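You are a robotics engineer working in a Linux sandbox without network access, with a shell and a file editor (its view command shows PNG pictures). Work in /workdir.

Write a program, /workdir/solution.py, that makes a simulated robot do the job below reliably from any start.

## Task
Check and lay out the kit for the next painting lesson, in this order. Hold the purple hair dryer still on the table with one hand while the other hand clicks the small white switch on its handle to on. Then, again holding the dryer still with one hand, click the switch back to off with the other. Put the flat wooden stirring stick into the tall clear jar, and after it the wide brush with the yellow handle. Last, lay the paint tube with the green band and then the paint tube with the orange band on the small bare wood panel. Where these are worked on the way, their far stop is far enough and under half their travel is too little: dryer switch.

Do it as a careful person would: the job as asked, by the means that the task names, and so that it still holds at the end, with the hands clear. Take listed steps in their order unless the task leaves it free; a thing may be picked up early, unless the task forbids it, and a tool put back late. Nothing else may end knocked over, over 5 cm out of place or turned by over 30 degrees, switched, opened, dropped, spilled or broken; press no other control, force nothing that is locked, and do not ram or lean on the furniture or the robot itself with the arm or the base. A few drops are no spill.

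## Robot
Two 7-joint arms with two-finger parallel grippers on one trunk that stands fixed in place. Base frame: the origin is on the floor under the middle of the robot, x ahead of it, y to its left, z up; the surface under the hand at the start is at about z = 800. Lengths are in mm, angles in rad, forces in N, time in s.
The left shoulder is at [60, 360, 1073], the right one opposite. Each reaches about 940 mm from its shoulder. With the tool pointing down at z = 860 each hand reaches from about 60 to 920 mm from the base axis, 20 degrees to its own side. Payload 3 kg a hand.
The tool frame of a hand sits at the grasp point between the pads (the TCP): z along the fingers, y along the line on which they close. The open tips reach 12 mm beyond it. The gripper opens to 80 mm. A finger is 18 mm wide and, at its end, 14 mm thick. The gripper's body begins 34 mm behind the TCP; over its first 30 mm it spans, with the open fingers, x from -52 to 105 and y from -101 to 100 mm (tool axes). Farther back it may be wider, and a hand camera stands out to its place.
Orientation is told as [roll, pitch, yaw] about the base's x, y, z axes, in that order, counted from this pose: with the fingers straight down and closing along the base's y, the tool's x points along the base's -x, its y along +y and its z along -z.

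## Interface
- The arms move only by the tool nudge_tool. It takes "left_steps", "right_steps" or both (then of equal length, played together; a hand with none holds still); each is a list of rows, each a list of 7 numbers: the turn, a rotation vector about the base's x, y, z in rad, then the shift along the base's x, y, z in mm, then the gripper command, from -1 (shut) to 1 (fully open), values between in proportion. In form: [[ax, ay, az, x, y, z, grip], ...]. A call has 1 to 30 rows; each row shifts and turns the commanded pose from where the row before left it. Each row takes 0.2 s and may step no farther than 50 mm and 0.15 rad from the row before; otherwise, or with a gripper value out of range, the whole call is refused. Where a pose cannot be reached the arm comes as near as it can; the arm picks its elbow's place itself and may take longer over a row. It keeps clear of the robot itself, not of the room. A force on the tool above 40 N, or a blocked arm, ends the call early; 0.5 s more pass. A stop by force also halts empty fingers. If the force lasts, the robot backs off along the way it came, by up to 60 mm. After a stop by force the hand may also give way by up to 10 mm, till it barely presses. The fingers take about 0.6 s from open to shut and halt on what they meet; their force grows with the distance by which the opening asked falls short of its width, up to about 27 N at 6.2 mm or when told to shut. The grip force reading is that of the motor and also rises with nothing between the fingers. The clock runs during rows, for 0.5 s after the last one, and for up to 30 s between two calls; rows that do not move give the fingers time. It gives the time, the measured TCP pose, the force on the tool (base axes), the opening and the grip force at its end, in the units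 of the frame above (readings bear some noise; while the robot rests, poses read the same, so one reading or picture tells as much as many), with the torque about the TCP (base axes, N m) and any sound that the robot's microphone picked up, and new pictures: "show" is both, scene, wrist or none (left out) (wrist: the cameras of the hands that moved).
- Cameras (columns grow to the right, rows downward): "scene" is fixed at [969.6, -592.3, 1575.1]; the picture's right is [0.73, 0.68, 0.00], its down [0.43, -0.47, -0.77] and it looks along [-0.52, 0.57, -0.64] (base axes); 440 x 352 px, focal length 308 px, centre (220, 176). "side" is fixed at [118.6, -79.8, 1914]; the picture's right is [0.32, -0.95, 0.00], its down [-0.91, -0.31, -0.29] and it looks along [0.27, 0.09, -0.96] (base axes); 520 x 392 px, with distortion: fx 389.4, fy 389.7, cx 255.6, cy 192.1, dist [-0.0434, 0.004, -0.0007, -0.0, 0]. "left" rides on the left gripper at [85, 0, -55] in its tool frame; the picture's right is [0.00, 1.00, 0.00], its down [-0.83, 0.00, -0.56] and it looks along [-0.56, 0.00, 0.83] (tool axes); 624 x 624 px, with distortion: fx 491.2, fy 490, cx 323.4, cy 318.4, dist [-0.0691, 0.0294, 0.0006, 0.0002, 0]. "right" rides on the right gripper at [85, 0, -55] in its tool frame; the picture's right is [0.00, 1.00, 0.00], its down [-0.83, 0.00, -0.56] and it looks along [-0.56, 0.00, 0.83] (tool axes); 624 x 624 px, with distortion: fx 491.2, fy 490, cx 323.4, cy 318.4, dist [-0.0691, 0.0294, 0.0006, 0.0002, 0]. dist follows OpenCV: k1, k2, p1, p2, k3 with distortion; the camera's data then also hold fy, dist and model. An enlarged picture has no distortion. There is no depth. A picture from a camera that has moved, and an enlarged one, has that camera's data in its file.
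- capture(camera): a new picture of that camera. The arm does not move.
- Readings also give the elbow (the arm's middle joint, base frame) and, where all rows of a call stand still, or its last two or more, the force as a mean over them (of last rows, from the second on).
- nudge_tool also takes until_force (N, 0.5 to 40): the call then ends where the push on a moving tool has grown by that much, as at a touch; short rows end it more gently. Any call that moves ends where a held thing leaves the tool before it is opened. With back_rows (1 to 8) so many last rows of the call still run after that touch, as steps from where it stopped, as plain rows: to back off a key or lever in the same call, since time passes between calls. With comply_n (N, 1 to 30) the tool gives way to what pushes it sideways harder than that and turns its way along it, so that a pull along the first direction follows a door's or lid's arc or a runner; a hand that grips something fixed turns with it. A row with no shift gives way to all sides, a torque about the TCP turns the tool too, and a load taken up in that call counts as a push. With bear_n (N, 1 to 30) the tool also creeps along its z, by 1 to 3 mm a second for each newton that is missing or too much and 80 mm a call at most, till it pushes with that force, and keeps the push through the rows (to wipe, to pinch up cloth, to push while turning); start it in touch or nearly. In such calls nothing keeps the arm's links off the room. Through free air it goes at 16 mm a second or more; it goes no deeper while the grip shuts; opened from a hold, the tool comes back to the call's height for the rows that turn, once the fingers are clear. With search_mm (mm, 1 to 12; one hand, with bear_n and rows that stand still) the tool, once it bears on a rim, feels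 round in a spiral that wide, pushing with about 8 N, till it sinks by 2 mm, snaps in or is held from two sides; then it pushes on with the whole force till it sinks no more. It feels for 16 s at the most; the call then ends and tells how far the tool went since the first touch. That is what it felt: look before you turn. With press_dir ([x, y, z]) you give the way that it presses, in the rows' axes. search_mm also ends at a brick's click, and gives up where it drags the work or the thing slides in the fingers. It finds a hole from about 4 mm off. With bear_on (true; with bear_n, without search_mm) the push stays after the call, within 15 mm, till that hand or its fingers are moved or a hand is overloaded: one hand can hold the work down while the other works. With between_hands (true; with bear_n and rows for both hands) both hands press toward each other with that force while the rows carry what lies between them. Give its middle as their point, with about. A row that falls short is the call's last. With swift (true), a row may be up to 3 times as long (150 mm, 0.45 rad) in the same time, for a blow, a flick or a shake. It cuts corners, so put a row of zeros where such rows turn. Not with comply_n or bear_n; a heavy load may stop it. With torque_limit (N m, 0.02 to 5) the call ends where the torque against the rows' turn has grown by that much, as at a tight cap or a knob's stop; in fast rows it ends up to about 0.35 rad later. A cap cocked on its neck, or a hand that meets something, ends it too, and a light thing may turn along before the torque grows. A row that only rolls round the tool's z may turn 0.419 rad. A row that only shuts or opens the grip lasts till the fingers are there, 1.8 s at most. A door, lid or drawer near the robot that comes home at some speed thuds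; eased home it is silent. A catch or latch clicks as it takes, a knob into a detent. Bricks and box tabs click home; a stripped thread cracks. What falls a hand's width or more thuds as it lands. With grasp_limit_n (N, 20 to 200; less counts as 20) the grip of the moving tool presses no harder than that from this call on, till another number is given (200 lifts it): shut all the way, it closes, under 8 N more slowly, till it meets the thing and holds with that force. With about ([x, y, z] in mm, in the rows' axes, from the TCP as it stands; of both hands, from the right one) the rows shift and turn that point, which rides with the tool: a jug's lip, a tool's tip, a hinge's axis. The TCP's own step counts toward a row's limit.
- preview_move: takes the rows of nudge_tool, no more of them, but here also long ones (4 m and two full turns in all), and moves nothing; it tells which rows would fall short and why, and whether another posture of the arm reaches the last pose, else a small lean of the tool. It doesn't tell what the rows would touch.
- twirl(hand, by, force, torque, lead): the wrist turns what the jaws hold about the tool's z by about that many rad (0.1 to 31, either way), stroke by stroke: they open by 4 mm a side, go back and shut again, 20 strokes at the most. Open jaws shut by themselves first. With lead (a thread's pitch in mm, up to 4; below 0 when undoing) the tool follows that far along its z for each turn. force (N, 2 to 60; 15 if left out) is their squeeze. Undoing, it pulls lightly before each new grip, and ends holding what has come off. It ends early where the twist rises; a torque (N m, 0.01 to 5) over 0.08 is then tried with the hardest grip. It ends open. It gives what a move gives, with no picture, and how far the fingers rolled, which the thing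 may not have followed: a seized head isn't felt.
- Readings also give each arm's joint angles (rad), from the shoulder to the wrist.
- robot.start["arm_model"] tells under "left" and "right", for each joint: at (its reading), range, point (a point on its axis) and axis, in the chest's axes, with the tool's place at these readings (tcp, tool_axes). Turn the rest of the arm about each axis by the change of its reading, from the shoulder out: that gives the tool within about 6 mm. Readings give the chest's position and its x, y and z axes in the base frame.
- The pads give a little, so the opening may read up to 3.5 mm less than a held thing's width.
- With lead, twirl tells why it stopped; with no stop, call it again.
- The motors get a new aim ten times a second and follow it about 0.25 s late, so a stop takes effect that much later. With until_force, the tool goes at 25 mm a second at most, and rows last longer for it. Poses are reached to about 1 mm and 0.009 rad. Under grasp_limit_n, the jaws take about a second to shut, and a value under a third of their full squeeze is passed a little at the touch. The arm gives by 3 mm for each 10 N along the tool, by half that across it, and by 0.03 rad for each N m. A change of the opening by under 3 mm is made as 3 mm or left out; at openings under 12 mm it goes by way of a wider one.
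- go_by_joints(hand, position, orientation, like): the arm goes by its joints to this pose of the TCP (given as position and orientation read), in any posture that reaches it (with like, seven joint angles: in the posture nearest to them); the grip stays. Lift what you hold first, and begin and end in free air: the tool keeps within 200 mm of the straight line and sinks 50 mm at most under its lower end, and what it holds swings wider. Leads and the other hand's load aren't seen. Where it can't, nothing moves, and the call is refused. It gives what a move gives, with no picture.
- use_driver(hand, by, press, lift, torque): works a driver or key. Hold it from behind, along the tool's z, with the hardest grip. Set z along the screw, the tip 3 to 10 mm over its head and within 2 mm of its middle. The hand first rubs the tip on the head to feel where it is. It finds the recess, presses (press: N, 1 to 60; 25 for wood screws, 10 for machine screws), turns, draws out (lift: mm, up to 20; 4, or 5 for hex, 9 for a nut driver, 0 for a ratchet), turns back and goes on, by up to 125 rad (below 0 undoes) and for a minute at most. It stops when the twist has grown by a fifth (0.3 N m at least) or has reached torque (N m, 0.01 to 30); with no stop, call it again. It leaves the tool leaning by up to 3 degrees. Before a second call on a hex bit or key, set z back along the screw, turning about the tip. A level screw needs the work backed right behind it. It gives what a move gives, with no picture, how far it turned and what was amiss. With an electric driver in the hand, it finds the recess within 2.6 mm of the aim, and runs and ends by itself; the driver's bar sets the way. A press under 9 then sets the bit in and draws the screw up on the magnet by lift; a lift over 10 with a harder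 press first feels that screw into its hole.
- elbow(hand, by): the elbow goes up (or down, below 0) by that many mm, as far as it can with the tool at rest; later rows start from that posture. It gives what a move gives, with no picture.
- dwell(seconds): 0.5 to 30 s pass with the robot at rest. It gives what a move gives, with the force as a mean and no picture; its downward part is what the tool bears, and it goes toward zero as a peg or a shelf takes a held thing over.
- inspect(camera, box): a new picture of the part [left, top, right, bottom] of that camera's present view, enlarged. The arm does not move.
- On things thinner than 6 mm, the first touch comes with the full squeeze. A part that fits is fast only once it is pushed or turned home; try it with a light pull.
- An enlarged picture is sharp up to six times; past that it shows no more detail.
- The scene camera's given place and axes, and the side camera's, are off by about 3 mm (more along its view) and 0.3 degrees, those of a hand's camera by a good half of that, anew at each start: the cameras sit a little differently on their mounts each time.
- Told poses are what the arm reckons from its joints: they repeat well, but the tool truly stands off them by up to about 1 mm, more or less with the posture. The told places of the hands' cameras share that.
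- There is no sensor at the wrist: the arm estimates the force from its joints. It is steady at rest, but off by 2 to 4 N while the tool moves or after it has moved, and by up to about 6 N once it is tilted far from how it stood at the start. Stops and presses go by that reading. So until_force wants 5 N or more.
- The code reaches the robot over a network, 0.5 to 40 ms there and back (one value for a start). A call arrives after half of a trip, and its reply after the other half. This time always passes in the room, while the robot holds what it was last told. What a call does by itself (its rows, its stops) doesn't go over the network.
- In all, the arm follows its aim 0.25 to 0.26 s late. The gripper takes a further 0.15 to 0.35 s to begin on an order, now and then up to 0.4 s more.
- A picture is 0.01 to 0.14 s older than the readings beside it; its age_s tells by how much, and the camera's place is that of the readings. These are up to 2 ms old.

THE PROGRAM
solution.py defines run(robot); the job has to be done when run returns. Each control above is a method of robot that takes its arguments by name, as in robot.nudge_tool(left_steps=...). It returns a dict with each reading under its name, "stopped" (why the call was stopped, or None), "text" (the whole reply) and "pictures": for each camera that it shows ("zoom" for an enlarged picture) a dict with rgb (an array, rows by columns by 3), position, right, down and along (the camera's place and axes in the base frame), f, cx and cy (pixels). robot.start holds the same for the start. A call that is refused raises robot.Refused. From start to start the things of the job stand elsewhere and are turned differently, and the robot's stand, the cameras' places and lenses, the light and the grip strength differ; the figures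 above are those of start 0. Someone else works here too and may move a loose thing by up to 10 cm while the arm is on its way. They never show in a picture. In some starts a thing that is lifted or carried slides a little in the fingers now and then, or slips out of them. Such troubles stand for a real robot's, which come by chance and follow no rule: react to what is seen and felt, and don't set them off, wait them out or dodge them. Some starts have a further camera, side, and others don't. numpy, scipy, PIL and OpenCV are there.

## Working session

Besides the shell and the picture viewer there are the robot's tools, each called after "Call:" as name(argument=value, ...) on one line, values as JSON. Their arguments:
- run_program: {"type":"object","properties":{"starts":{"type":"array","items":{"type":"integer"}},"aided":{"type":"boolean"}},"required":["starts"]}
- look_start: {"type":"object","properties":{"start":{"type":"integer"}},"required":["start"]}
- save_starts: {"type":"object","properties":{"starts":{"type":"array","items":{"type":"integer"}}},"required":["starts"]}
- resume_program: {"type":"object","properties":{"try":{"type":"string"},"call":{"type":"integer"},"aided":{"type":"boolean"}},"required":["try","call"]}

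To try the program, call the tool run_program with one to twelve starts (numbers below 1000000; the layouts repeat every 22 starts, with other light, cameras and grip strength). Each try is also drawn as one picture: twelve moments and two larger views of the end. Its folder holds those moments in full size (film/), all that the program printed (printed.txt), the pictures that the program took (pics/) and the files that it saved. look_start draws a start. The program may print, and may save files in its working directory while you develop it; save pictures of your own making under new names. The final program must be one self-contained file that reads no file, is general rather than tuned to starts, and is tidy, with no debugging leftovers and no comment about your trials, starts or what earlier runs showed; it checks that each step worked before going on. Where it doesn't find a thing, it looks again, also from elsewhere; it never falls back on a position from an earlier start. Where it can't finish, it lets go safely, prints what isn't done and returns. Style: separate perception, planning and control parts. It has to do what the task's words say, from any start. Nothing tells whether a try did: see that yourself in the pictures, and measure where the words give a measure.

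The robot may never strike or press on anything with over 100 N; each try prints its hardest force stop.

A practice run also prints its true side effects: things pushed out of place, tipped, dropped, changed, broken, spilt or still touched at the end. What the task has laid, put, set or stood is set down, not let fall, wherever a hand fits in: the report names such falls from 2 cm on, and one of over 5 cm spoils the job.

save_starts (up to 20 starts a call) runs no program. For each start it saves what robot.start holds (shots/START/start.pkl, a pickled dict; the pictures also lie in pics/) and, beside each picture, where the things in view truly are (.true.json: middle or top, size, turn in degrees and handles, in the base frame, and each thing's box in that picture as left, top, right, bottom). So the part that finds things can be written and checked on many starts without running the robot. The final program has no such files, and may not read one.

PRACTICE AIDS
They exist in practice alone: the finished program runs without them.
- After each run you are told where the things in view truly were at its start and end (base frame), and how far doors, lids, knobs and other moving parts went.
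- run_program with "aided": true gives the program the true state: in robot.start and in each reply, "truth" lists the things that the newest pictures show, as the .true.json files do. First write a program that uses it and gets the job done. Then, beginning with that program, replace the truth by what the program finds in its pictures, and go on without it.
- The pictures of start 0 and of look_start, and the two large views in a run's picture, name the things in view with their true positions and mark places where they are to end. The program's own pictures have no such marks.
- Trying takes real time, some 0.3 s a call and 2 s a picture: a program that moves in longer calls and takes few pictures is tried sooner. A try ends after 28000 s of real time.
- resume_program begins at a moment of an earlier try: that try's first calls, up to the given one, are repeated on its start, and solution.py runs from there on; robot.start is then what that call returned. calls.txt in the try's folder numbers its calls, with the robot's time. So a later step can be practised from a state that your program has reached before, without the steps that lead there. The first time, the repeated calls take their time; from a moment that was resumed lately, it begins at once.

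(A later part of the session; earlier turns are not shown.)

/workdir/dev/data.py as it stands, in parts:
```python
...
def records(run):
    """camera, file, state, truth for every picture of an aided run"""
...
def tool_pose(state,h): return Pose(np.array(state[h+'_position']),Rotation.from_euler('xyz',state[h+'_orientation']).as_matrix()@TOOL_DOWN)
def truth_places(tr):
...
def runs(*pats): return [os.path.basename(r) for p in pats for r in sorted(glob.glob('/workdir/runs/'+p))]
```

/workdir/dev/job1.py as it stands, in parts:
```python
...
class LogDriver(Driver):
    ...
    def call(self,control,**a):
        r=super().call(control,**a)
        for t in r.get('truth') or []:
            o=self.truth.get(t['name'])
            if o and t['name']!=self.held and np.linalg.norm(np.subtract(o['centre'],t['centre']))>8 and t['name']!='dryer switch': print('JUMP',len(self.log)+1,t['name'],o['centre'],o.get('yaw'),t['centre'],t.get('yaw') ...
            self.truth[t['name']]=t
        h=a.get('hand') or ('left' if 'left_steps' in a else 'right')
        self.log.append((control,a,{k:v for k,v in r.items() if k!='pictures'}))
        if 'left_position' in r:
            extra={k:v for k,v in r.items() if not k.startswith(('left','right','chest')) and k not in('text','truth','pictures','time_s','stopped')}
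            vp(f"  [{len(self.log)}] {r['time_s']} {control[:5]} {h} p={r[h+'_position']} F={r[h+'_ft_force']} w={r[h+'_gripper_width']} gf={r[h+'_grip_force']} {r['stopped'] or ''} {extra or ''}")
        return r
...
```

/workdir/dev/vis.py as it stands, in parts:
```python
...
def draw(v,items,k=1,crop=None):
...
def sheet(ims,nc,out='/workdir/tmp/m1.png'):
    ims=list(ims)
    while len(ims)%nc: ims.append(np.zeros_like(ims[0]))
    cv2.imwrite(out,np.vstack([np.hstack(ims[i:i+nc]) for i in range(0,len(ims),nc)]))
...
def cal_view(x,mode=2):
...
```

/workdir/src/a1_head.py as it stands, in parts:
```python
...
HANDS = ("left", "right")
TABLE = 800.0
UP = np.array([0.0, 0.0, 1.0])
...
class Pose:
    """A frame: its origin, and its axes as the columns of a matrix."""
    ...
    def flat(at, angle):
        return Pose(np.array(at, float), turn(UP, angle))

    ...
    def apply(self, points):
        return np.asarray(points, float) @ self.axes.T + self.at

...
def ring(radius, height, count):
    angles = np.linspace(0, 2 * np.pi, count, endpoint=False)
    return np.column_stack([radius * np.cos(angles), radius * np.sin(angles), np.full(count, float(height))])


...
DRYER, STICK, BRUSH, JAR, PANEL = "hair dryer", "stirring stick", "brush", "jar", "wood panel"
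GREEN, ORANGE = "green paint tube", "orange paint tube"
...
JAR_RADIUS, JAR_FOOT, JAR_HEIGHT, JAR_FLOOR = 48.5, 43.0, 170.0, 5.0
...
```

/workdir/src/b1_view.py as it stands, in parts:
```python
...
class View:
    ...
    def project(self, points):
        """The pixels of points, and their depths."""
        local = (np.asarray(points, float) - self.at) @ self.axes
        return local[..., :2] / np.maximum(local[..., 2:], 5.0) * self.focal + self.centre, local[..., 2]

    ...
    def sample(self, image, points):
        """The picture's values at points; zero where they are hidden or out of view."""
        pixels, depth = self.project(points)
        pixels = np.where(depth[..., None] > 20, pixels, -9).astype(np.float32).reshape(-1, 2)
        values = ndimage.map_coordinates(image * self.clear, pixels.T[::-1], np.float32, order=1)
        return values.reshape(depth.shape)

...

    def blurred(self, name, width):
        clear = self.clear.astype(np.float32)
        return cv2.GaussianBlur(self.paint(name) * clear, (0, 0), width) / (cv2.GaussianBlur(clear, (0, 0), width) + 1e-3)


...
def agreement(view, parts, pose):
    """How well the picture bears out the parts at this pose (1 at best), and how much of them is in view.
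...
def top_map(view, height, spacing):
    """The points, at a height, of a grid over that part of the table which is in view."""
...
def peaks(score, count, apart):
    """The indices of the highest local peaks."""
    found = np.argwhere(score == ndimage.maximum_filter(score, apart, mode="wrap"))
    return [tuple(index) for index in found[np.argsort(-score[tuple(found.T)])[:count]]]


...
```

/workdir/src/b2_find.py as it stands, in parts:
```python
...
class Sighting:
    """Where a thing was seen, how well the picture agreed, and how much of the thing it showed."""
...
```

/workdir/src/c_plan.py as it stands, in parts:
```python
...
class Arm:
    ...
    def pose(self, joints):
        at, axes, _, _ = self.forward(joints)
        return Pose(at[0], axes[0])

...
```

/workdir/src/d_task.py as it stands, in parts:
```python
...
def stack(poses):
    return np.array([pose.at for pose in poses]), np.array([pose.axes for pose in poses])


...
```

View /workdir/tmp/m1.png

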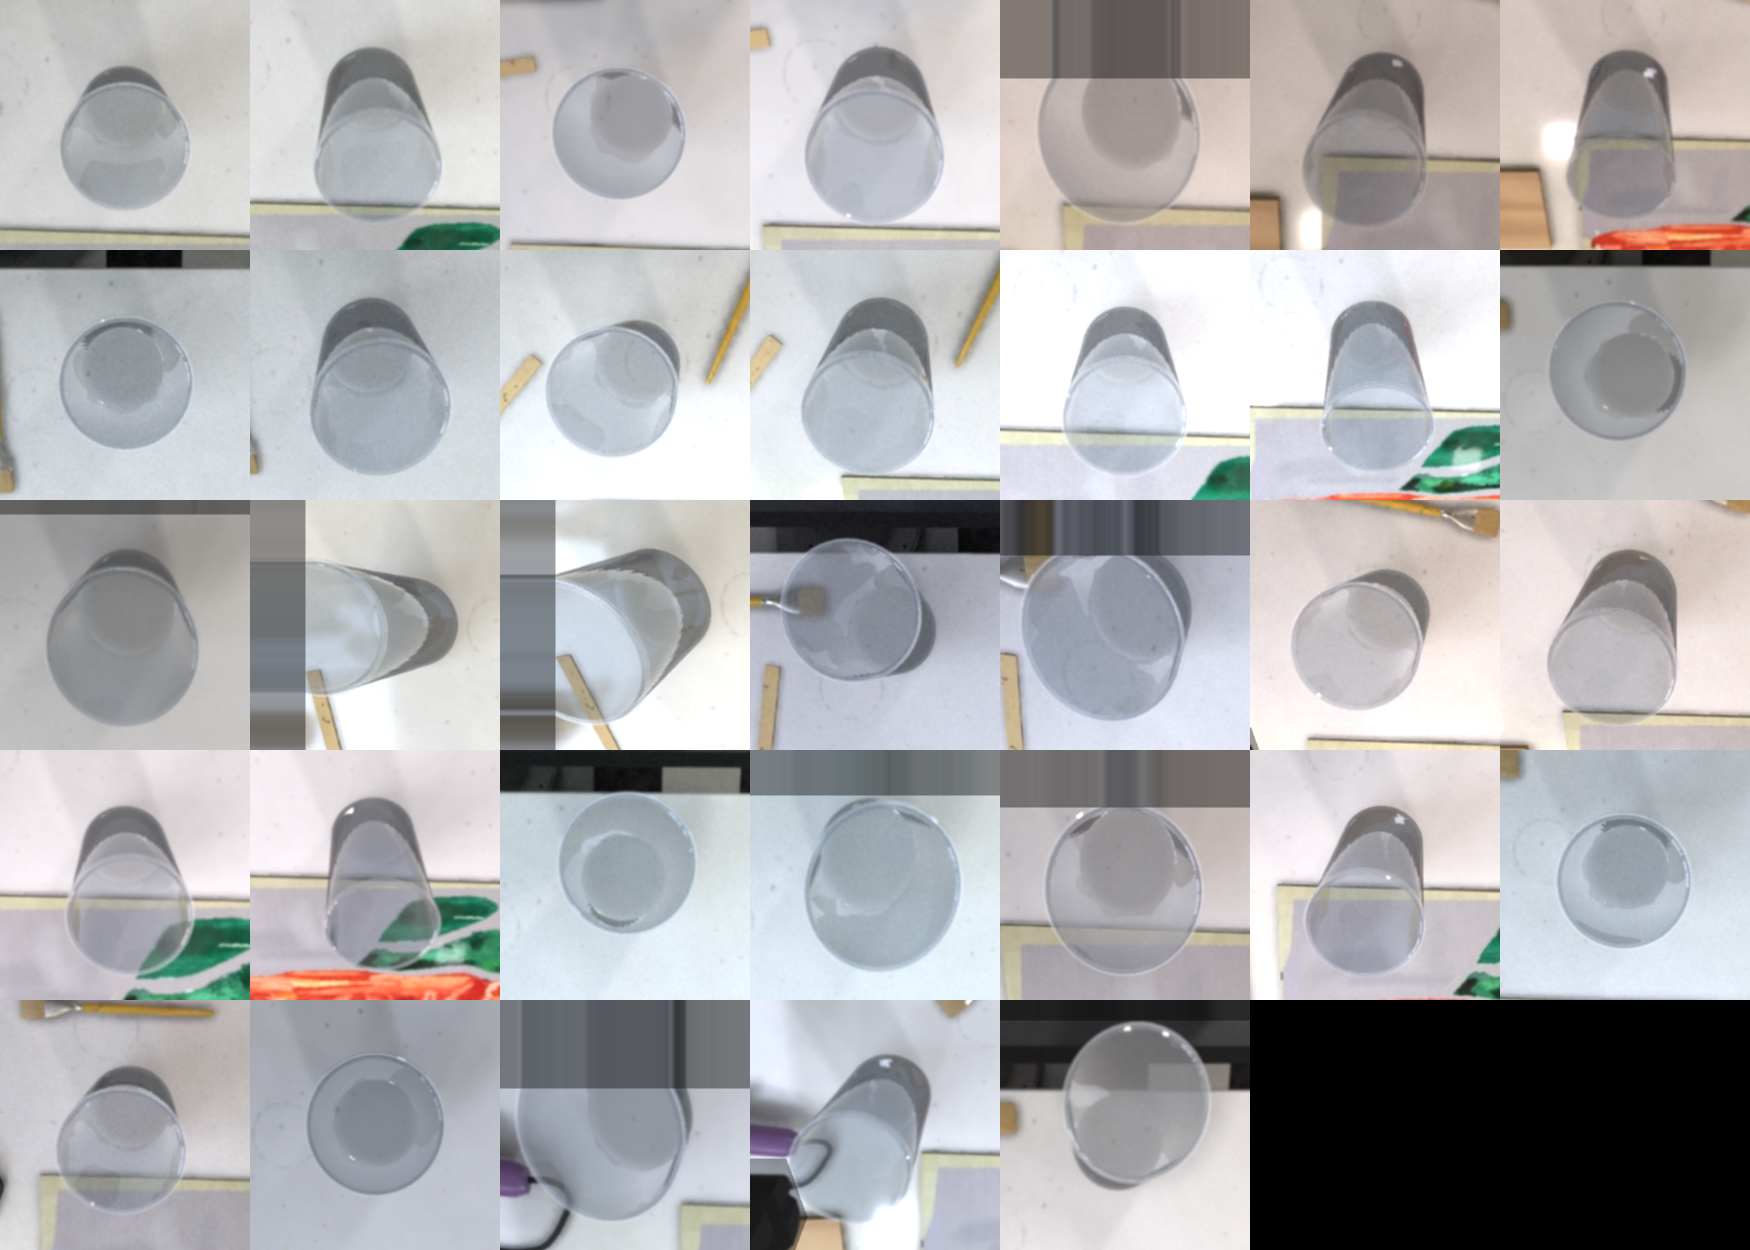

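```bash
cd /workdir && python - <<'E'
import re
s=open('src/b1_view.py').read()
s=s.replace('''    def blurred(self, name, width):''','''    def edges(self, width):
        """The way that the edges run, as complex numbers of twice their normal's angle; any clear edge has length 1."""
        if width not in self.maps:
            grey = cv2.GaussianBlur(np.log(self.rgb.mean(2)), (0, 0), width)
            slope = (cv2.Sobel(grey, -1, 1, 0) + 1j * cv2.Sobel(grey, -1, 0, 1)) / 8
            self.maps[width] = slope ** 2 / (np.abs(slope) ** 2 + (0.016 / width) ** 2)
        return self.maps[width]

    def blurred(self, name, width):''')
open('src/b1_view.py','w').write(s)
E
cat > src/b3_jar.py <<'E'


def edge_match(view, points, tangents, width):
    """At each point, how clearly the picture has an edge along the tangent, and whether the point is in view."""
    pixels, depth = view.project(points)
    along = view.project(points + tangents)[0] - pixels
    along = along[..., 0] + 1j * along[..., 1]
    columns, rows = np.moveaxis(np.clip(np.round(pixels), 0, np.array(view.clear.shape[::-1]) - 1).astype(int), -1, 0)
    seen = (view.clear[rows, columns] > 0) & (depth > 40)
    return -seen.astype(float) * (view.edges(width)[rows, columns] * np.conj(along) / (along + 1e-9)).real, seen


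def jar_scores(view, feet, width):
    """For jars that stand at these points: how well the picture has their rim and outline, and how much is in view."""
    circle = ring(1, 0, 40)
    points, tangents = feet[:, None] + JAR_RADIUS * circle + JAR_HEIGHT * UP, np.cross(UP, circle)
    match, seen = edge_match(view, points, tangents, width)
    counts = np.ones_like(match)

    eye = view.at - feet
    far = np.maximum(np.hypot(eye[:, 0], eye[:, 1]), 1.0)
    radius = JAR_FOOT + (JAR_RADIUS - JAR_FOOT) * eye[:, 2] / JAR_HEIGHT
    graze = np.arccos(np.minimum(radius / far, 1))[:, None]
    angles = np.arctan2(eye[:, 1], eye[:, 0])[:, None] + graze * np.r_[[-1] * 6, [1] * 6, np.linspace(-0.9, 0.9, 10)]
    outward = np.stack([np.cos(angles), np.sin(angles), 0 * angles], -1)
    part = np.r_[np.tile(np.linspace(0.08, 0.85, 6), 2), np.zeros(10)][:, None]
    rise = (JAR_RADIUS - JAR_FOOT) * outward + JAR_HEIGHT * UP
    wall, wall_seen = edge_match(view, feet[:, None] + JAR_FOOT * outward + part * rise,
                                 np.where(part > 0, rise / JAR_HEIGHT, np.cross(UP, outward)), width)
    showing = np.clip(graze - 0.3, 0, 1) * np.ones_like(wall)
    match, seen, counts = (np.hstack(pair) for pair in ((match, wall), (seen, wall_seen), (counts, showing)))
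    in_view = (counts * seen).sum(1)
    return (counts * match).sum(1) / np.maximum(in_view, 1), in_view / counts.sum(1)


def jar_at(view, guess):
    """Fits the jar to the picture, starting from a guess."""
    at = guess.at
    for spacing, width in ((1.5, 2.0), (0.5, 1.2)):
        feet = at + spacing * np.array([[x, y, 0] for x in range(-6, 7) for y in range(-6, 7)])
        quality, share = jar_scores(view, feet, width)
        best = np.argmax(ndimage.gaussian_filter(quality.reshape(13, 13), 1.0, mode="nearest"))
        at = feet[best]
    return Sighting(Pose.flat(at, 0), float(quality[best]), float(share[best]))


def jar_candidates(view, count=3):
    feet = top_map(view, TABLE + JAR_HEIGHT, 4.0) - JAR_HEIGHT * UP
    quality, share = jar_scores(view, feet.reshape(-1, 3), 2.5)
    scores = (quality * share).reshape(feet.shape[:2])
    return [Pose.flat(feet[index], 0) for index in peaks(scores, count, 9) if scores[index] > 0.15]
E
cat > dev/t_jar.py <<'E'
exec(open('/workdir/dev/vis.py').read())
good=[];bad=[];ims=[]
for r in runs(*sys.argv[1:]):
    for x in records(r):
        if x['camera'] not in HANDS: continue
        T=truth_places(x['truth'])
        if JAR not in T: continue
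        v=cal_view(x); c=T[JAR].at
        q,sh=jar_scores(v,c[None],1.2)
        if not x['survey'] and sh[0]<.2: continue
        t0=time.time(); S=[jar_at(v,g) for g in jar_candidates(v)]; t=time.time()-t0
        hit=[s for s in S if np.linalg.norm(s.pose.at-c)<12]
        bad+=[(s.quality,s.share,s.weight,x['file'][14:]) for s in S if np.linalg.norm(s.pose.at-c)>=12]
        if sh[0]>.2:
            if hit: s=hit[0]; good.append([*(s.pose.at-c)[:2],s.quality,s.share]); print(x['file'][14:],(s.pose.at-c)[:2],'q%.2f sh%.2f t%.1f'%(s.quality,s.share,t),'dist %.0f'%np.linalg.norm(v.at-c-UP*170))
            else: print(x['file'][14:],'MISS',q,sh)
g=np.array(good); print(g.mean(0),g.std(0))
for b in sorted(bad,key=lambda b:-b[2])[:12]: print(np.array(b[:3]),b[3])
E
python dev/t_jar.py '004*' '007*' '006*'
```

```text
004_start0/pics/002_left.png [-2.5  -0.88] q0.84 sh1.00 t0.3 dist 374
004_start0/pics/003_left.png [-3.27 -1.46] q0.73 sh1.00 t0.7 dist 380
004_start1/pics/002_left.png [-1.5   0.85] q0.90 sh1.00 t0.3 dist 365
004_start1/pics/003_left.png [-3.69  1.75] q0.74 sh1.00 t0.6 dist 355
004_start10/pics/001_left.png [-0.17  1.73] q0.89 sh0.72 t0.4 dist 338
004_start10/pics/002_left.png [-4.   -0.85] q0.79 sh1.00 t0.3 dist 418
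004_start10/pics/003_left.png [-2.78 -0.18] q0.79 sh1.00 t0.6 dist 447
004_start11/pics/002_left.png [ 0.   -0.48] q0.91 sh1.00 t0.3 dist 363
004_start11/pics/003_left.png [-2.2 -1.3] q0.83 sh1.00 t0.6 dist 355
004_start2/pics/002_left.png [0.5  0.85] q0.82 sh1.00 t0.3 dist 372
004_start2/pics/003_left.png [-2.81  1.39] q0.75 sh1.00 t0.6 dist 370
004_start3/pics/001_left.png [1.46 0.5 ] q0.95 sh0.57 t0.4 dist 337
004_start3/pics/002_left.png [-2.5  -0.78] q0.77 sh1.00 t0.3 dist 407
004_start3/pics/003_left.png [-0.29 -1.03] q0.69 sh1.00 t0.5 dist 433
004_start4/pics/002_left.png [0.   0.73] q0.89 sh1.00 t0.3 dist 360
004_start4/pics/003_left.png [0.61 0.94] q0.81 sh1.00 t0.6 dist 339
004_start5/pics/002_right.png [-0.5  -4.23] q0.88 sh0.53 t0.3 dist 439
004_start5/pics/002_left.png [-0.5   3.69] q0.85 sh0.74 t0.3 dist 429
004_start5/pics/003_right.png MISS [0.76] [0.21]
004_start5/pics/003_left.png [-1.98  3.46] q0.83 sh0.74 t0.6 dist 407
004_start6/pics/002_left.png [-0.5   1.65] q0.72 sh1.00 t0.3 dist 376
004_start6/pics/003_left.png [-1.58  0.01] q0.86 sh0.83 t0.6 dist 344
004_start7/pics/002_left.png [ 0.5  -0.93] q0.81 sh1.00 t0.3 dist 380
004_start7/pics/003_left.png [-0.41 -0.55] q0.75 sh1.00 t0.6 dist 380
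004_start8/pics/001_left.png [-1.24  0.16] q0.85 sh0.53 t0.4 dist 336
004_start8/pics/002_left.png [-3.    0.15] q0.76 sh1.00 t0.3 dist 403
004_start8/pics/003_left.png [-3.21 -1.3 ] q0.75 sh1.00 t0.5 dist 428
004_start9/pics/002_left.png [-1.   -0.75] q0.84 sh1.00 t0.3 dist 364
004_start9/pics/003_left.png [-1.07 -0.95] q0.85 sh1.00 t0.6 dist 341
007_start12/pics/001_left.png [0.61 0.42] q0.90 sh0.93 t0.4 dist 342
007_start12/pics/002_left.png [-1.17  0.5 ] q0.78 sh1.00 t0.3 dist 432
007_start12/pics/070_right.png MISS [0.24] [0.26]
007_start12/pics/079_right.png [ 0.73 -0.29] q0.85 sh1.00 t0.2 dist 241
007_start12/pics/104_right.png MISS [0.11] [0.33]
007_start12/pics/114_right.png [0.97 0.08] q0.88 sh1.00 t0.1 dist 241
007_start13/pics/002_left.png [-1.3   0.61] q0.89 sh1.00 t0.3 dist 366
007_start13/pics/066_right.png MISS [0.08] [0.25]
007_start13/pics/071_right.png MISS [0.02] [0.45]
007_start13/pics/080_right.png [0.22 0.86] q0.89 sh1.00 t0.2 dist 243
007_start13/pics/108_left.png MISS [0.05] [0.31]
007_start13/pics/117_left.png [-0.13  0.62] q0.86 sh1.00 t0.2 dist 244
007_start14/pics/002_left.png [-1.51  1.13] q0.81 sh1.00 t0.4 dist 374
007_start14/pics/067_left.png MISS [0.32] [0.2]
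007_start14/pics/072_left.png MISS [0.06] [0.28]
007_start14/pics/081_left.png [-0.12 -0.9 ] q0.82 sh1.00 t0.2 dist 238
007_start17/pics/002_left.png [-0.35 -0.26] q0.92 sh1.00 t0.4 dist 362
007_start17/pics/068_right.png MISS [0.08] [0.22]
007_start17/pics/073_right.png MISS [0.11] [0.36]
007_start17/pics/082_right.png [-1.77  1.88] q0.93 sh1.00 t0.2 dist 240
007_start17/pics/110_left.png MISS [0.03] [0.28]
007_start17/pics/119_left.png [-0.14 -0.93] q0.89 sh1.00 t0.2 dist 241
007_start18/pics/001_left.png [-0.79 -0.81] q0.75 sh0.64 t0.4 dist 345
007_start18/pics/002_left.png [-2.01 -0.06] q0.65 sh0.98 t0.4 dist 430
007_start18/pics/002_right.png MISS [0.83] [0.23]
007_start18/pics/017_right.png MISS [0.73] [0.23]
007_start18/pics/066_left.png MISS [-0.02] [0.22]
007_start18/pics/071_left.png MISS [0.07] [0.36]
007_start18/pics/080_left.png [-0.87 -0.2 ] q0.90 sh1.00 t0.2 dist 241
007_start20/pics/002_left.png [ 4.05 -0.94] q0.74 sh1.00 t0.3 dist 371
007_start20/pics/068_right.png MISS [0.29] [0.22]
007_start20/pics/073_right.png MISS [0.14] [0.38]
007_start20/pics/083_right.png [0.   0.26] q0.82 sh1.00 t0.2 dist 241
007_start20/pics/111_left.png MISS [-0.01] [0.28]
007_start20/pics/120_left.png [ 1.   -0.85] q0.81 sh1.00 t0.2 dist 241
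006_start0/pics/071_left.png MISS [0.26] [0.24]
006_start0/pics/075_left.png MISS [0.09] [0.33]
006_start0/pics/083_left.png [-0.8   0.04] q0.94 sh1.00 t0.3 dist 239
006_start0/pics/104_left.png MISS [0.03] [0.28]
006_start0/pics/112_left.png [-0.54 -0.55] q0.90 sh1.00 t0.2 dist 239
[-0.87  0.06  0.83  0.94] [1.49 1.29 0.07 0.13]
[0.48 1.   0.48] 004_start10/pics/002_right.png
[0.47 1.   0.47] 004_start3/pics/002_right.png
[0.46 1.   0.46] 007_start14/pics/002_right.png
[0.46 1.   0.46] 004_start4/pics/002_right.png
[0.45 1.   0.45] 004_start10/pics/002_right.png
[0.44 1.   0.44] 004_start10/pics/002_left.png
[0.46 0.92 0.44] 004_start8/pics/002_right.png
[0.44 1.   0.44] 007_start12/pics/002_right.png
[0.43 1.   0.43] 004_start4/pics/003_left.png
[0.43 1.   0.43] 007_start14/pics/001_left.png
[0.43 1.   0.43] 004_start5/pics/003_left.png
[0.43 1.   0.43] 004_start11/pics/002_right.png
```

```bash
cd /workdir && grep -h "posture off" runs/00[67]*/verbose.txt | head; grep -h "{'" runs/007_start12/verbose.txt | grep -v TRUTH | head; python - <<'E'
import pickle,json,numpy as np
log=pickle.load(open('runs/007_start12/log.pkl','rb'))
for i,(c,a,r) in enumerate(log):
    t=r.get('text','')
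    if i in (25,26,27,36,37): print(i+1,c,[l for l in t.split('\n') if not l.startswith(('left_','right_','chest','truth'))][:6])
print([ (i,l) for i,(c,a,r) in enumerate(log) for l in r.get('text','').split('\n') if 'sound' in l.lower() or 'click' in l.lower() or 'heard' in l.lower()])
for s in range(0,40,3):
    st=pickle.load(open(f'shots/{s}/start.pkl','rb')); p=st['pictures']
    print(s,list(p),np.round(p['scene']['position']),round(p['scene']['f']),p['scene']['rgb'].shape, np.round(p['side']['position']) if 'side' in p else None, round(p['left']['f']),p['left']['rgb'].shape)
E
cat > dev/t_knob0.py <<'E'
exec(open('/workdir/dev/vis.py').read())
ims=[]
for r in runs('006*','007*'):
    k=0
    for x in records(r):
        if x['camera'] not in HANDS or x['survey']: continue
        c=np.array(x['truth']['dryer switch']['centre']); tp=tool_pose(x['state'],x['camera'])
        if np.linalg.norm(c-tp.at)<125 and np.hypot(*(c-tp.at)[:2])<25 and x['state'][x['camera']+'_gripper_width']>20 and k<3:
            v=cal_view(x); k+=1; ims.append(draw(v,[],1,(c,250)))
sheet(ims,7)
E
python dev/t_knob0.py
```

```text
posture off [ 0.98  0.1  -0.15  1.9  -0.47  0.48 -0.42] [ 1.06  0.11 -0.24  1.91 -0.45  0.48 -0.44]
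posture off [ 0.47  0.79  0.3   0.91  0.8   1.58 -1.7 ] [ 0.5   0.79  0.26  0.9   0.83  1.59 -1.7 ]
posture off [ 1.01  0.35 -0.07  1.6  -0.58  0.91 -1.89] [ 1.06  0.35 -0.12  1.61 -0.56  0.9  -1.9 ]
posture off [ 0.42 -0.02  0.05  1.7   0.    1.46  0.48] [ 0.47 -0.02 -0.    1.71  0.    1.46  0.48]
posture off [ 0.49  0.89  0.04  1.1  -0.03  1.16 -2.61] [ 0.52  0.89 -0.    1.1  -0.    1.15 -2.63]
posture off [ 0.21  0.01 -0.04  1.67 -0.01  1.46 -1.4 ] [ 0.16  0.01  0.02  1.67 -0.02  1.45 -1.4 ]
posture off [0.17 0.01 0.07 2.36 0.14 0.75 0.13] [0.21 0.01 0.02 2.36 0.14 0.75 0.13]
posture off [ 1.15  0.17 -0.1   2.25 -0.68  1.28 -0.64] [ 1.2   0.17 -0.15  2.25 -0.67  1.28 -0.65]
posture off [ 0.74  0.04 -0.36  1.79 -0.61  0.92 -0.32] [ 0.57  0.04 -0.18  1.79 -0.62  0.92 -0.31]
posture off [ 1.27  0.19 -0.01  1.79 -0.65  1.06 -1.58] [ 1.37  0.19 -0.11  1.79 -0.63  1.05 -1.59]
  [51] 59.0 nudge right p=[435.4, -34.3, 815.5] F=[-1.6, -0.2, -0.5] w=34.4 gf=0.1 stopped in row 6 (right hand): the force on the tool changed by as much as was asked; the commanded pose now lies on the row's line, as far along as the tool got {'stopped in row 6 (right hand)': "the force on the tool changed by as much as was asked; the commanded pose now lies on the row's line, as far along as the tool got"}
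  [82] 87.2 nudge right p=[362.2, 32.0, 814.6] F=[-0.1, -1.1, -0.3] w=30.2 gf=0.0 stopped in row 7 (right hand): the force on the tool changed by as much as was asked; the commanded pose now lies on the row's line, as far along as the tool got {'stopped in row 7 (right hand)': "the force on the tool changed by as much as was asked; the commanded pose now lies on the row's line, as far along as the tool got"}
  [94] 100.1 nudge right p=[560.8, 199.7, 975.8] F=[0.2, 2.3, 3.5] w=6.5 gf=33.3 stopped in row 7 (right hand): the force on the tool changed by as much as was asked; the commanded pose now lies on the row's line, as far along as the tool got {'stopped in row 7 (right hand)': "the force on the tool changed by as much as was asked; the commanded pose now lies on the row's line, as far along as the tool got"}
  [155] 166.4 nudge right p=[770.5, -79.8, 822.9] F=[-0.2, 0.6, 2.6] w=31.1 gf=17.9 stopped in row 6 (right hand): the force on the tool changed by as much as was asked; the commanded pose now lies on the row's line, as far along as the tool got {'stopped in row 6 (right hand)': "the force on the tool changed by as much as was asked; the commanded pose now lies on the row's line, as far along as the tool got"}
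26 capture ['taken']
27 nudge_tool ['time_s: 33.2', "right joints allow a turn about the tool's z of: [2.443, -4.363]"]
28 capture ['taken']
37 nudge_tool ['time_s: 41.8', "right joints allow a turn about the tool's z of: [2.094, -4.363]"]
38 go_by_joints ['time_s: 44.3']
[]
0 ['scene', 'right', 'left', 'side'] [ 970. -592. 1575.] 308 (352, 440, 3) [ 119.  -80. 1914.] 491 (624, 624, 3)
3 ['scene', 'right', 'left', 'side'] [1092. -147. 1825.] 314 (352, 440, 3) [ 737. -293. 2315.] 491 (624, 624, 3)
6 ['scene', 'right', 'left', 'side'] [1248. -248. 1604.] 404 (352, 440, 3) [ 930. -206. 2288.] 491 (624, 624, 3)
9 ['scene', 'right', 'left', 'side'] [1614.  172. 1851.] 484 (352, 440, 3) [ 319.  -15. 2101.] 491 (624, 624, 3)
12 ['scene', 'right', 'left', 'side'] [1101. -145. 1798.] 391 (352, 440, 3) [ 672.  -40. 2327.] 491 (624, 624, 3)
15 ['scene', 'right', 'left', 'side'] [ 502.  806. 1511.] 484 (352, 440, 3) [ 732.  -71. 1946.] 491 (624, 624, 3)
18 ['scene', 'right', 'left', 'side'] [1290. -123. 1642.] 333 (352, 440, 3) [1017.  142. 2296.] 491 (624, 624, 3)
21 ['scene', 'right', 'left', 'side'] [1479.  419. 1907.] 484 (352, 440, 3) [ 246.  275. 1976.] 491 (624, 624, 3)
24 ['scene', 'right', 'left', 'side'] [1287.  169. 1611.] 475 (352, 440, 3) [ 396.    7. 2024.] 491 (624, 624, 3)
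27 ['scene', 'right', 'left', 'side'] [1190. -214. 1765.] 296 (352, 440, 3) [ 259.  -26. 2021.] 491 (624, 624, 3)
30 ['scene', 'right', 'left', 'side'] [1114.   37. 1793.] 331 (352, 440, 3) [ 730.  -63. 2330.] 491 (624, 624, 3)
33 ['scene', 'right', 'left', 'side'] [1100. -142. 1752.] 396 (352, 440, 3) [ 178.  -47. 1976.] 491 (624, 624, 3)
36 ['scene', 'right', 'left', 'side'] [1250. -215. 1533.] 321 (352, 440, 3) [ 253. -156. 1982.] 491 (624, 624, 3)
39 ['scene', 'right', 'left', 'side'] [1296.  273. 1597.] 382 (352, 440, 3) [ 257.  109. 2060.] 491 (624, 624, 3)
```

View /workdir/tmp/m1.png

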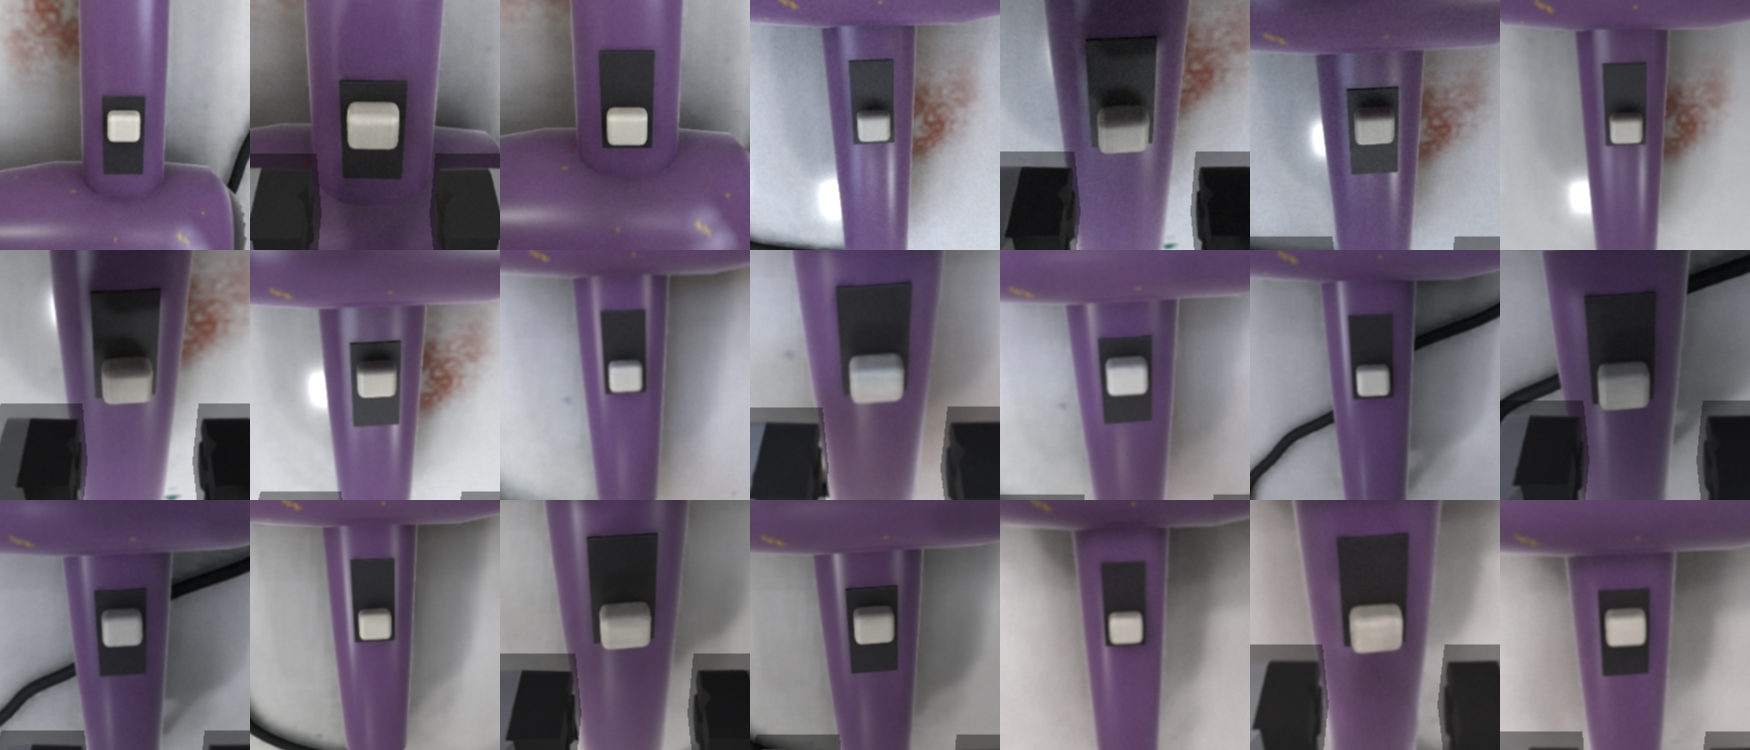

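```bash
cd /workdir && cat > dev/t_cord0.py <<'E'
exec(open('/workdir/dev/vis.py').read())
ims=[]
for r in runs('004*','007*'):
    best=None
    for x in records(r):
        if x['camera'] not in HANDS or not x['survey']: continue
        T=truth_places(x['truth']); v=cal_view(x)
        q,sh=agreement(v,PARTS[GREEN],T[GREEN]); sc=sh/np.linalg.norm(v.at-T[GREEN].at)
        if best is None or sc>best[0]: best=(sc,v,T)
    _,v,T=best
    g=np.stack(np.meshgrid(np.arange(-110,110,.75),np.arange(-110,110,.75),[8.]),-1)[:,:,0]
    P=T[GREEN].apply(g); im=np.stack([v.sample(v.rgb[...,k],P) for k in (2,1,0)],-1)*1.25
    im=np.clip(im,0,255).astype(np.uint8); cv2.putText(im,r[9:],(4,20),0,.7,(0,0,255),2); ims.append(im)
sheet(ims,6)
E
python dev/t_cord0.py
```

```text
(no output)
```

View /workdir/tmp/m1.png

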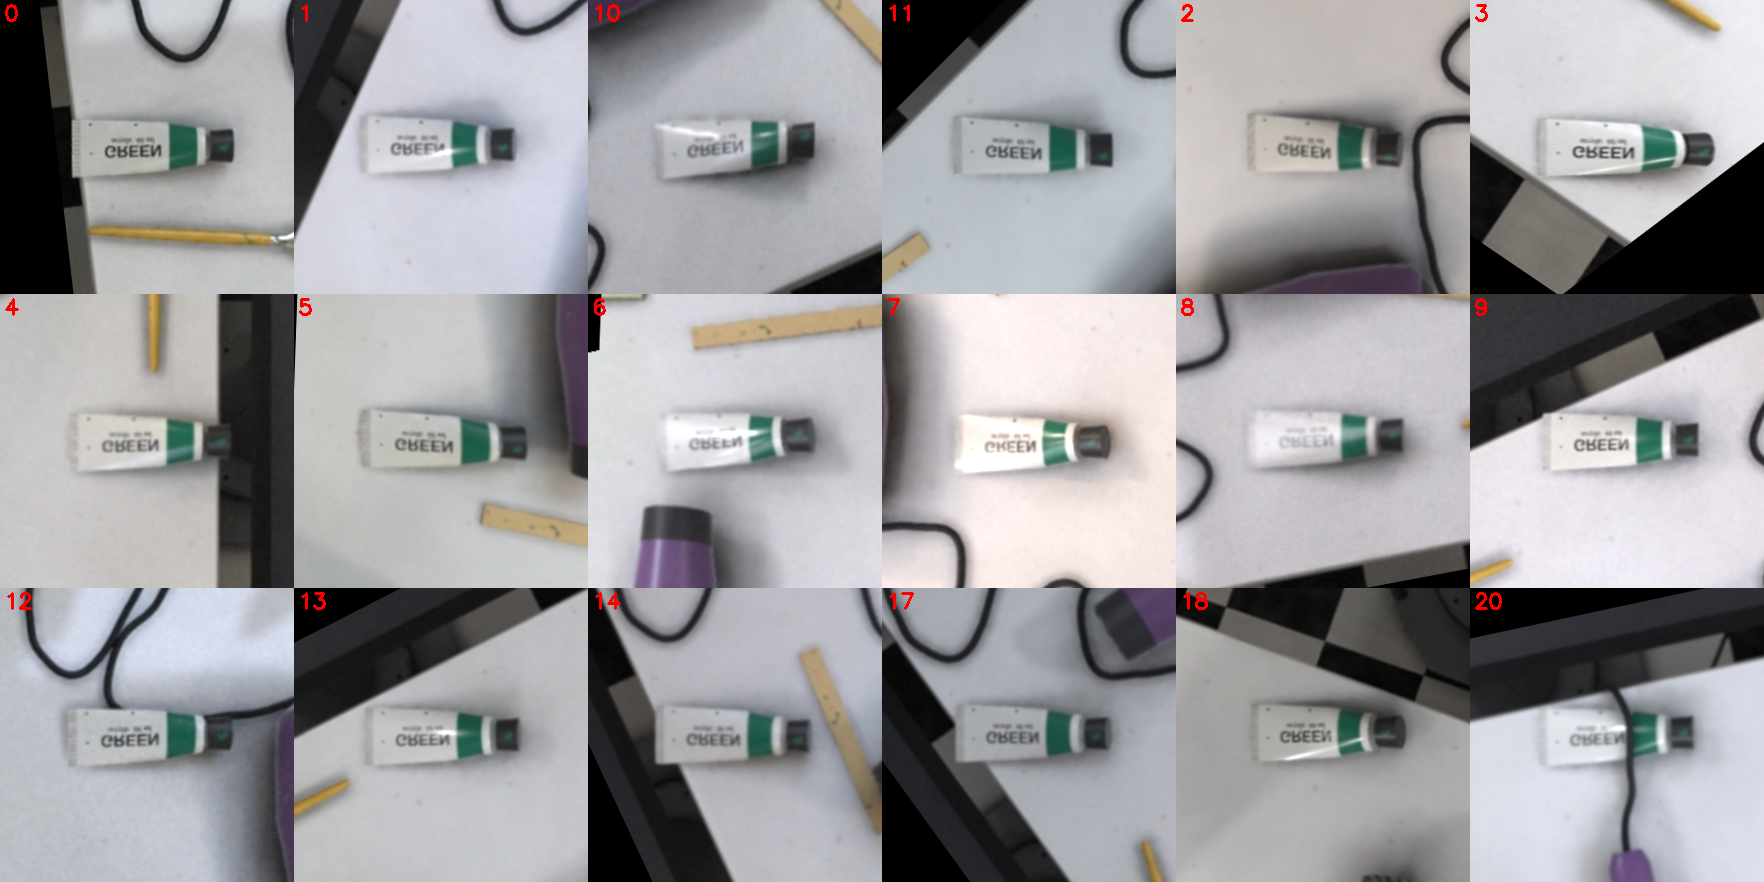

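```bash
cd /workdir && grep -n -A9 "grasp orange" runs/007_start17/verbose.txt | cut -c1-260; grep -A7 "grasp green" runs/007_start17/verbose.txt | cut -c1-200;  grep -A28 "grasp brush" runs/007_start13/verbose.txt | cut -c1-200
```

```text
143:grasp orange paint tube [ 856.54 -327.51  814.22]
144-  [142] 147.9 nudge right p=[856.4, -328.5, 844.9] F=[-1.7, 0.3, 0.4] w=51.9 gf=0.0  
145-  [145] 149.9 nudge right p=[856.3, -327.1, 815.0] F=[-1.6, 1.0, 2.4] w=51.9 gf=0.3 stopped in row 4 (right hand): the force on the tool passed its limit at 40 N (the readings are from after the stop); the commanded pose is now the measured one {'stops so 
146-  [146] 151.7 nudge right p=[856.2, -326.9, 815.1] F=[-0.5, 1.4, 1.2] w=31.6 gf=18.4  {'stops so far': '1, the hardest at 40 N'}
147-TRUTH orange paint tube {'centre': [838.0, -335.0, 810.0], 'yaw': 22.0, 'tilt': 7, 'foot_top_z': [789.0, 830.0]}
148-  [147] 152.8 nudge right p=[856.5, -327.5, 844.8] F=[-0.5, -1.0, -0.3] w=31.6 gf=18.3  {'stops so far': '1, the hardest at 40 N'}
149-TRUTH orange paint tube {'centre': [838.0, -335.0, 839.0], 'yaw': 22.0, 'tilt': 7, 'foot_top_z': [818.0, 860.0]}
150-  [150] 154.2 nudge right p=[856.5, -327.3, 945.4] F=[1.2, 0.4, 0.0] w=31.6 gf=18.3  {'stops so far': '1, the hardest at 40 N'}
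151-  [151] 156.5 go_by right p=[669.9, -19.2, 923.6] F=[-1.1, 0.8, -0.4] w=31.6 gf=18.2  {'stops so far': '1, the hardest at 40 N'}
152-TRUTH orange paint tube {'centre': [651.0, -20.0, 919.0], 'yaw': 0.0, 'tilt': 7, 'foot_top_z': [898.0, 940.0]}
grasp green paint tube [ 280.18 -217.24  813.5 ]
  [114] 121.2 nudge left p=[280.5, -216.4, 844.6] F=[-1.7, 1.0, 0.6] w=51.9 gf=0.0  
  [117] 123.0 nudge left p=[280.3, -217.1, 812.9] F=[-0.3, -1.3, 1.4] w=51.9 gf=0.0  
  [118] 124.5 nudge left p=[280.3, -217.1, 813.0] F=[-0.1, -1.3, 1.4] w=33.9 gf=18.3  
TRUTH green paint tube {'centre': [264.0, -229.0, 809.0], 'yaw': 36.0, 'tilt': 8, 'foot_top_z': [787.0, 831.0]}
  [119] 125.7 nudge left p=[280.5, -217.4, 843.7] F=[-1.1, -0.4, -0.2] w=33.9 gf=18.7  
TRUTH green paint tube {'centre': [264.0, -229.0, 839.0], 'yaw': 36.0, 'tilt': 8, 'foot_top_z': [818.0, 861.0]}
  [122] 127.1 nudge left p=[280.0, -217.4, 942.4] F=[0.3, 0.4, -0.4] w=33.9 gf=18.3  
grasp brush [270.   -50.   812.89]
  [80] 88.7 nudge left p=[270.2, -49.6, 842.7] F=[0.2, 1.7, 0.3] w=30.4 gf=0.0  
  [83] 89.4 nudge left p=[270.0, -50.1, 817.4] F=[1.0, 2.7, 1.6] w=30.4 gf=0.1  
  [84] 91.3 nudge left p=[269.8, -50.2, 814.3] F=[1.3, 2.4, 1.9] w=30.4 gf=0.0 stopped in row 7 (left hand): the force on the tool changed by as much as was asked; the commanded pose now lies on the r
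  [85] 92.4 nudge left p=[269.8, -50.2, 814.3] F=[1.3, 2.1, 1.3] w=7.0 gf=39.0  
TRUTH yellow gesso brush {'centre': [270.0, 20.0, 805.0], 'yaw': 90.0, 'tilt': 1, 'foot_top_z': [799.0, 811.0]}
  [86] 93.5 nudge left p=[269.6, -50.0, 844.5] F=[1.4, 2.5, -0.6] w=6.8 gf=39.0  
TRUTH yellow gesso brush {'centre': [270.0, 20.0, 835.0], 'yaw': 90.0, 'tilt': 1, 'foot_top_z': [829.0, 841.0]}
  [89] 94.8 nudge left p=[269.6, -49.3, 945.2] F=[0.3, 2.5, -0.3] w=6.8 gf=39.3  
  [90] 96.1 go_by left p=[269.9, -49.0, 1024.9] F=[-0.2, 2.0, -2.1] w=6.8 gf=39.4  
  [91] 100.7 go_by left p=[345.3, 242.9, 1242.2] F=[0.5, 3.5, 2.0] w=6.8 gf=39.1  
posture off [ 0.46 -0.11 -0.07  1.81  0.    2.46 -3.13] [ 0.36 -0.11  0.03  1.82 -0.    2.46 -3.15]
  [92] 101.7 go_by left p=[344.7, 242.8, 1162.0] F=[1.5, 3.8, 3.7] w=6.8 gf=39.1  
posture off [ 0.46 -0.1  -0.07  2.02  0.    2.25 -3.13] [ 0.36 -0.1   0.03  2.01  0.    2.25 -3.15]
TRUTH yellow gesso brush {'centre': [353.0, 239.0, 1091.0], 'yaw': -22.0, 'tilt': 76, 'foot_top_z': [993.0, 1189.0]}
expected [ 347.95  241.51 1090.44] -75.68693464948147
  [95] 103.2 nudge left p=[354.4, 238.8, 1069.5] F=[2.4, 3.2, 2.7] w=6.8 gf=38.7  
  [96] 104.3 nudge left p=[363.1, 234.5, 982.6] F=[2.1, 2.9, 3.2] w=6.8 gf=38.9  
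  [97] 106.0 nudge left p=[363.9, 235.0, 973.0] F=[2.1, 2.6, 3.1] w=6.8 gf=38.7  
TRUTH yellow gesso brush {'centre': [372.0, 232.0, 902.0], 'yaw': -22.0, 'tilt': 76, 'foot_top_z': [803.0, 1000.0]}
expected [366.79 233.77 901.43] -75.97381257106217
  [101] 107.0 nudge left p=[363.8, 235.0, 973.0] F=[2.0, 2.5, 3.3] w=23.8 gf=0.1  
TRUTH yellow gesso brush {'centre': [361.0, 236.0, 898.0], 'yaw': -22.0, 'tilt': 70, 'foot_top_z': [802.0, 993.0]}
  [102] 108.1 nudge left p=[395.8, 222.6, 1043.2] F=[1.0, 2.7, 2.2] w=23.8 gf=0.1  
  [103] 109.0 nudge left p=[395.9, 222.4, 1103.9] F=[1.6, 3.6, 2.5] w=23.8 gf=0.1  
  [104] 110.1 nudge left p=[395.7, 222.5, 1103.9] F=[2.1, 3.7, 2.3] w=79.9 gf=0.1  
  [105] 114.1 go_by left p=[375.1, 190.1, 1116.6] F=[1.5, 3.8, -0.1] w=79.9 gf=0.1  
TRUTH yellow gesso brush {'centre': [361.0, 236.0, 898.0], 'yaw': -22.0, 'tilt': 70, 'foot_top_z': [802.0, 993.0]}
TRUTH clear water jar {'centre': [375.0, 230.0, 885.0], 'yaw': -152.0, 'tilt': 0, 'foot_top_z': [800.0, 970.0]}
```

```bash
cd /workdir && cat > dev/t_hand0.py <<'E'
exec(open('/workdir/dev/vis.py').read())
ims=[]
for r in runs('007_start1[23]'):
    for x in records(r):
        if x['camera'] not in HANDS or x['survey']: continue
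        w=x['state'][x['camera']+'_gripper_width']; tp=tool_pose(x['state'],x['camera'])
        if x['state'][x['camera']+'_grip_force']>10 and (w<9 or 13<w<36) or tp.at[2]>1100:
            v=cal_view(x); im=cv2.resize(draw(v,[]),(290,290)); cv2.putText(im,r[9:]+' '+x['file'][-13:-4],(4,20),0,.6,(0,0,255),2); ims.append(im)
sheet(ims[:30],6)
E
python dev/t_hand0.py
```

```text
(no output)
```

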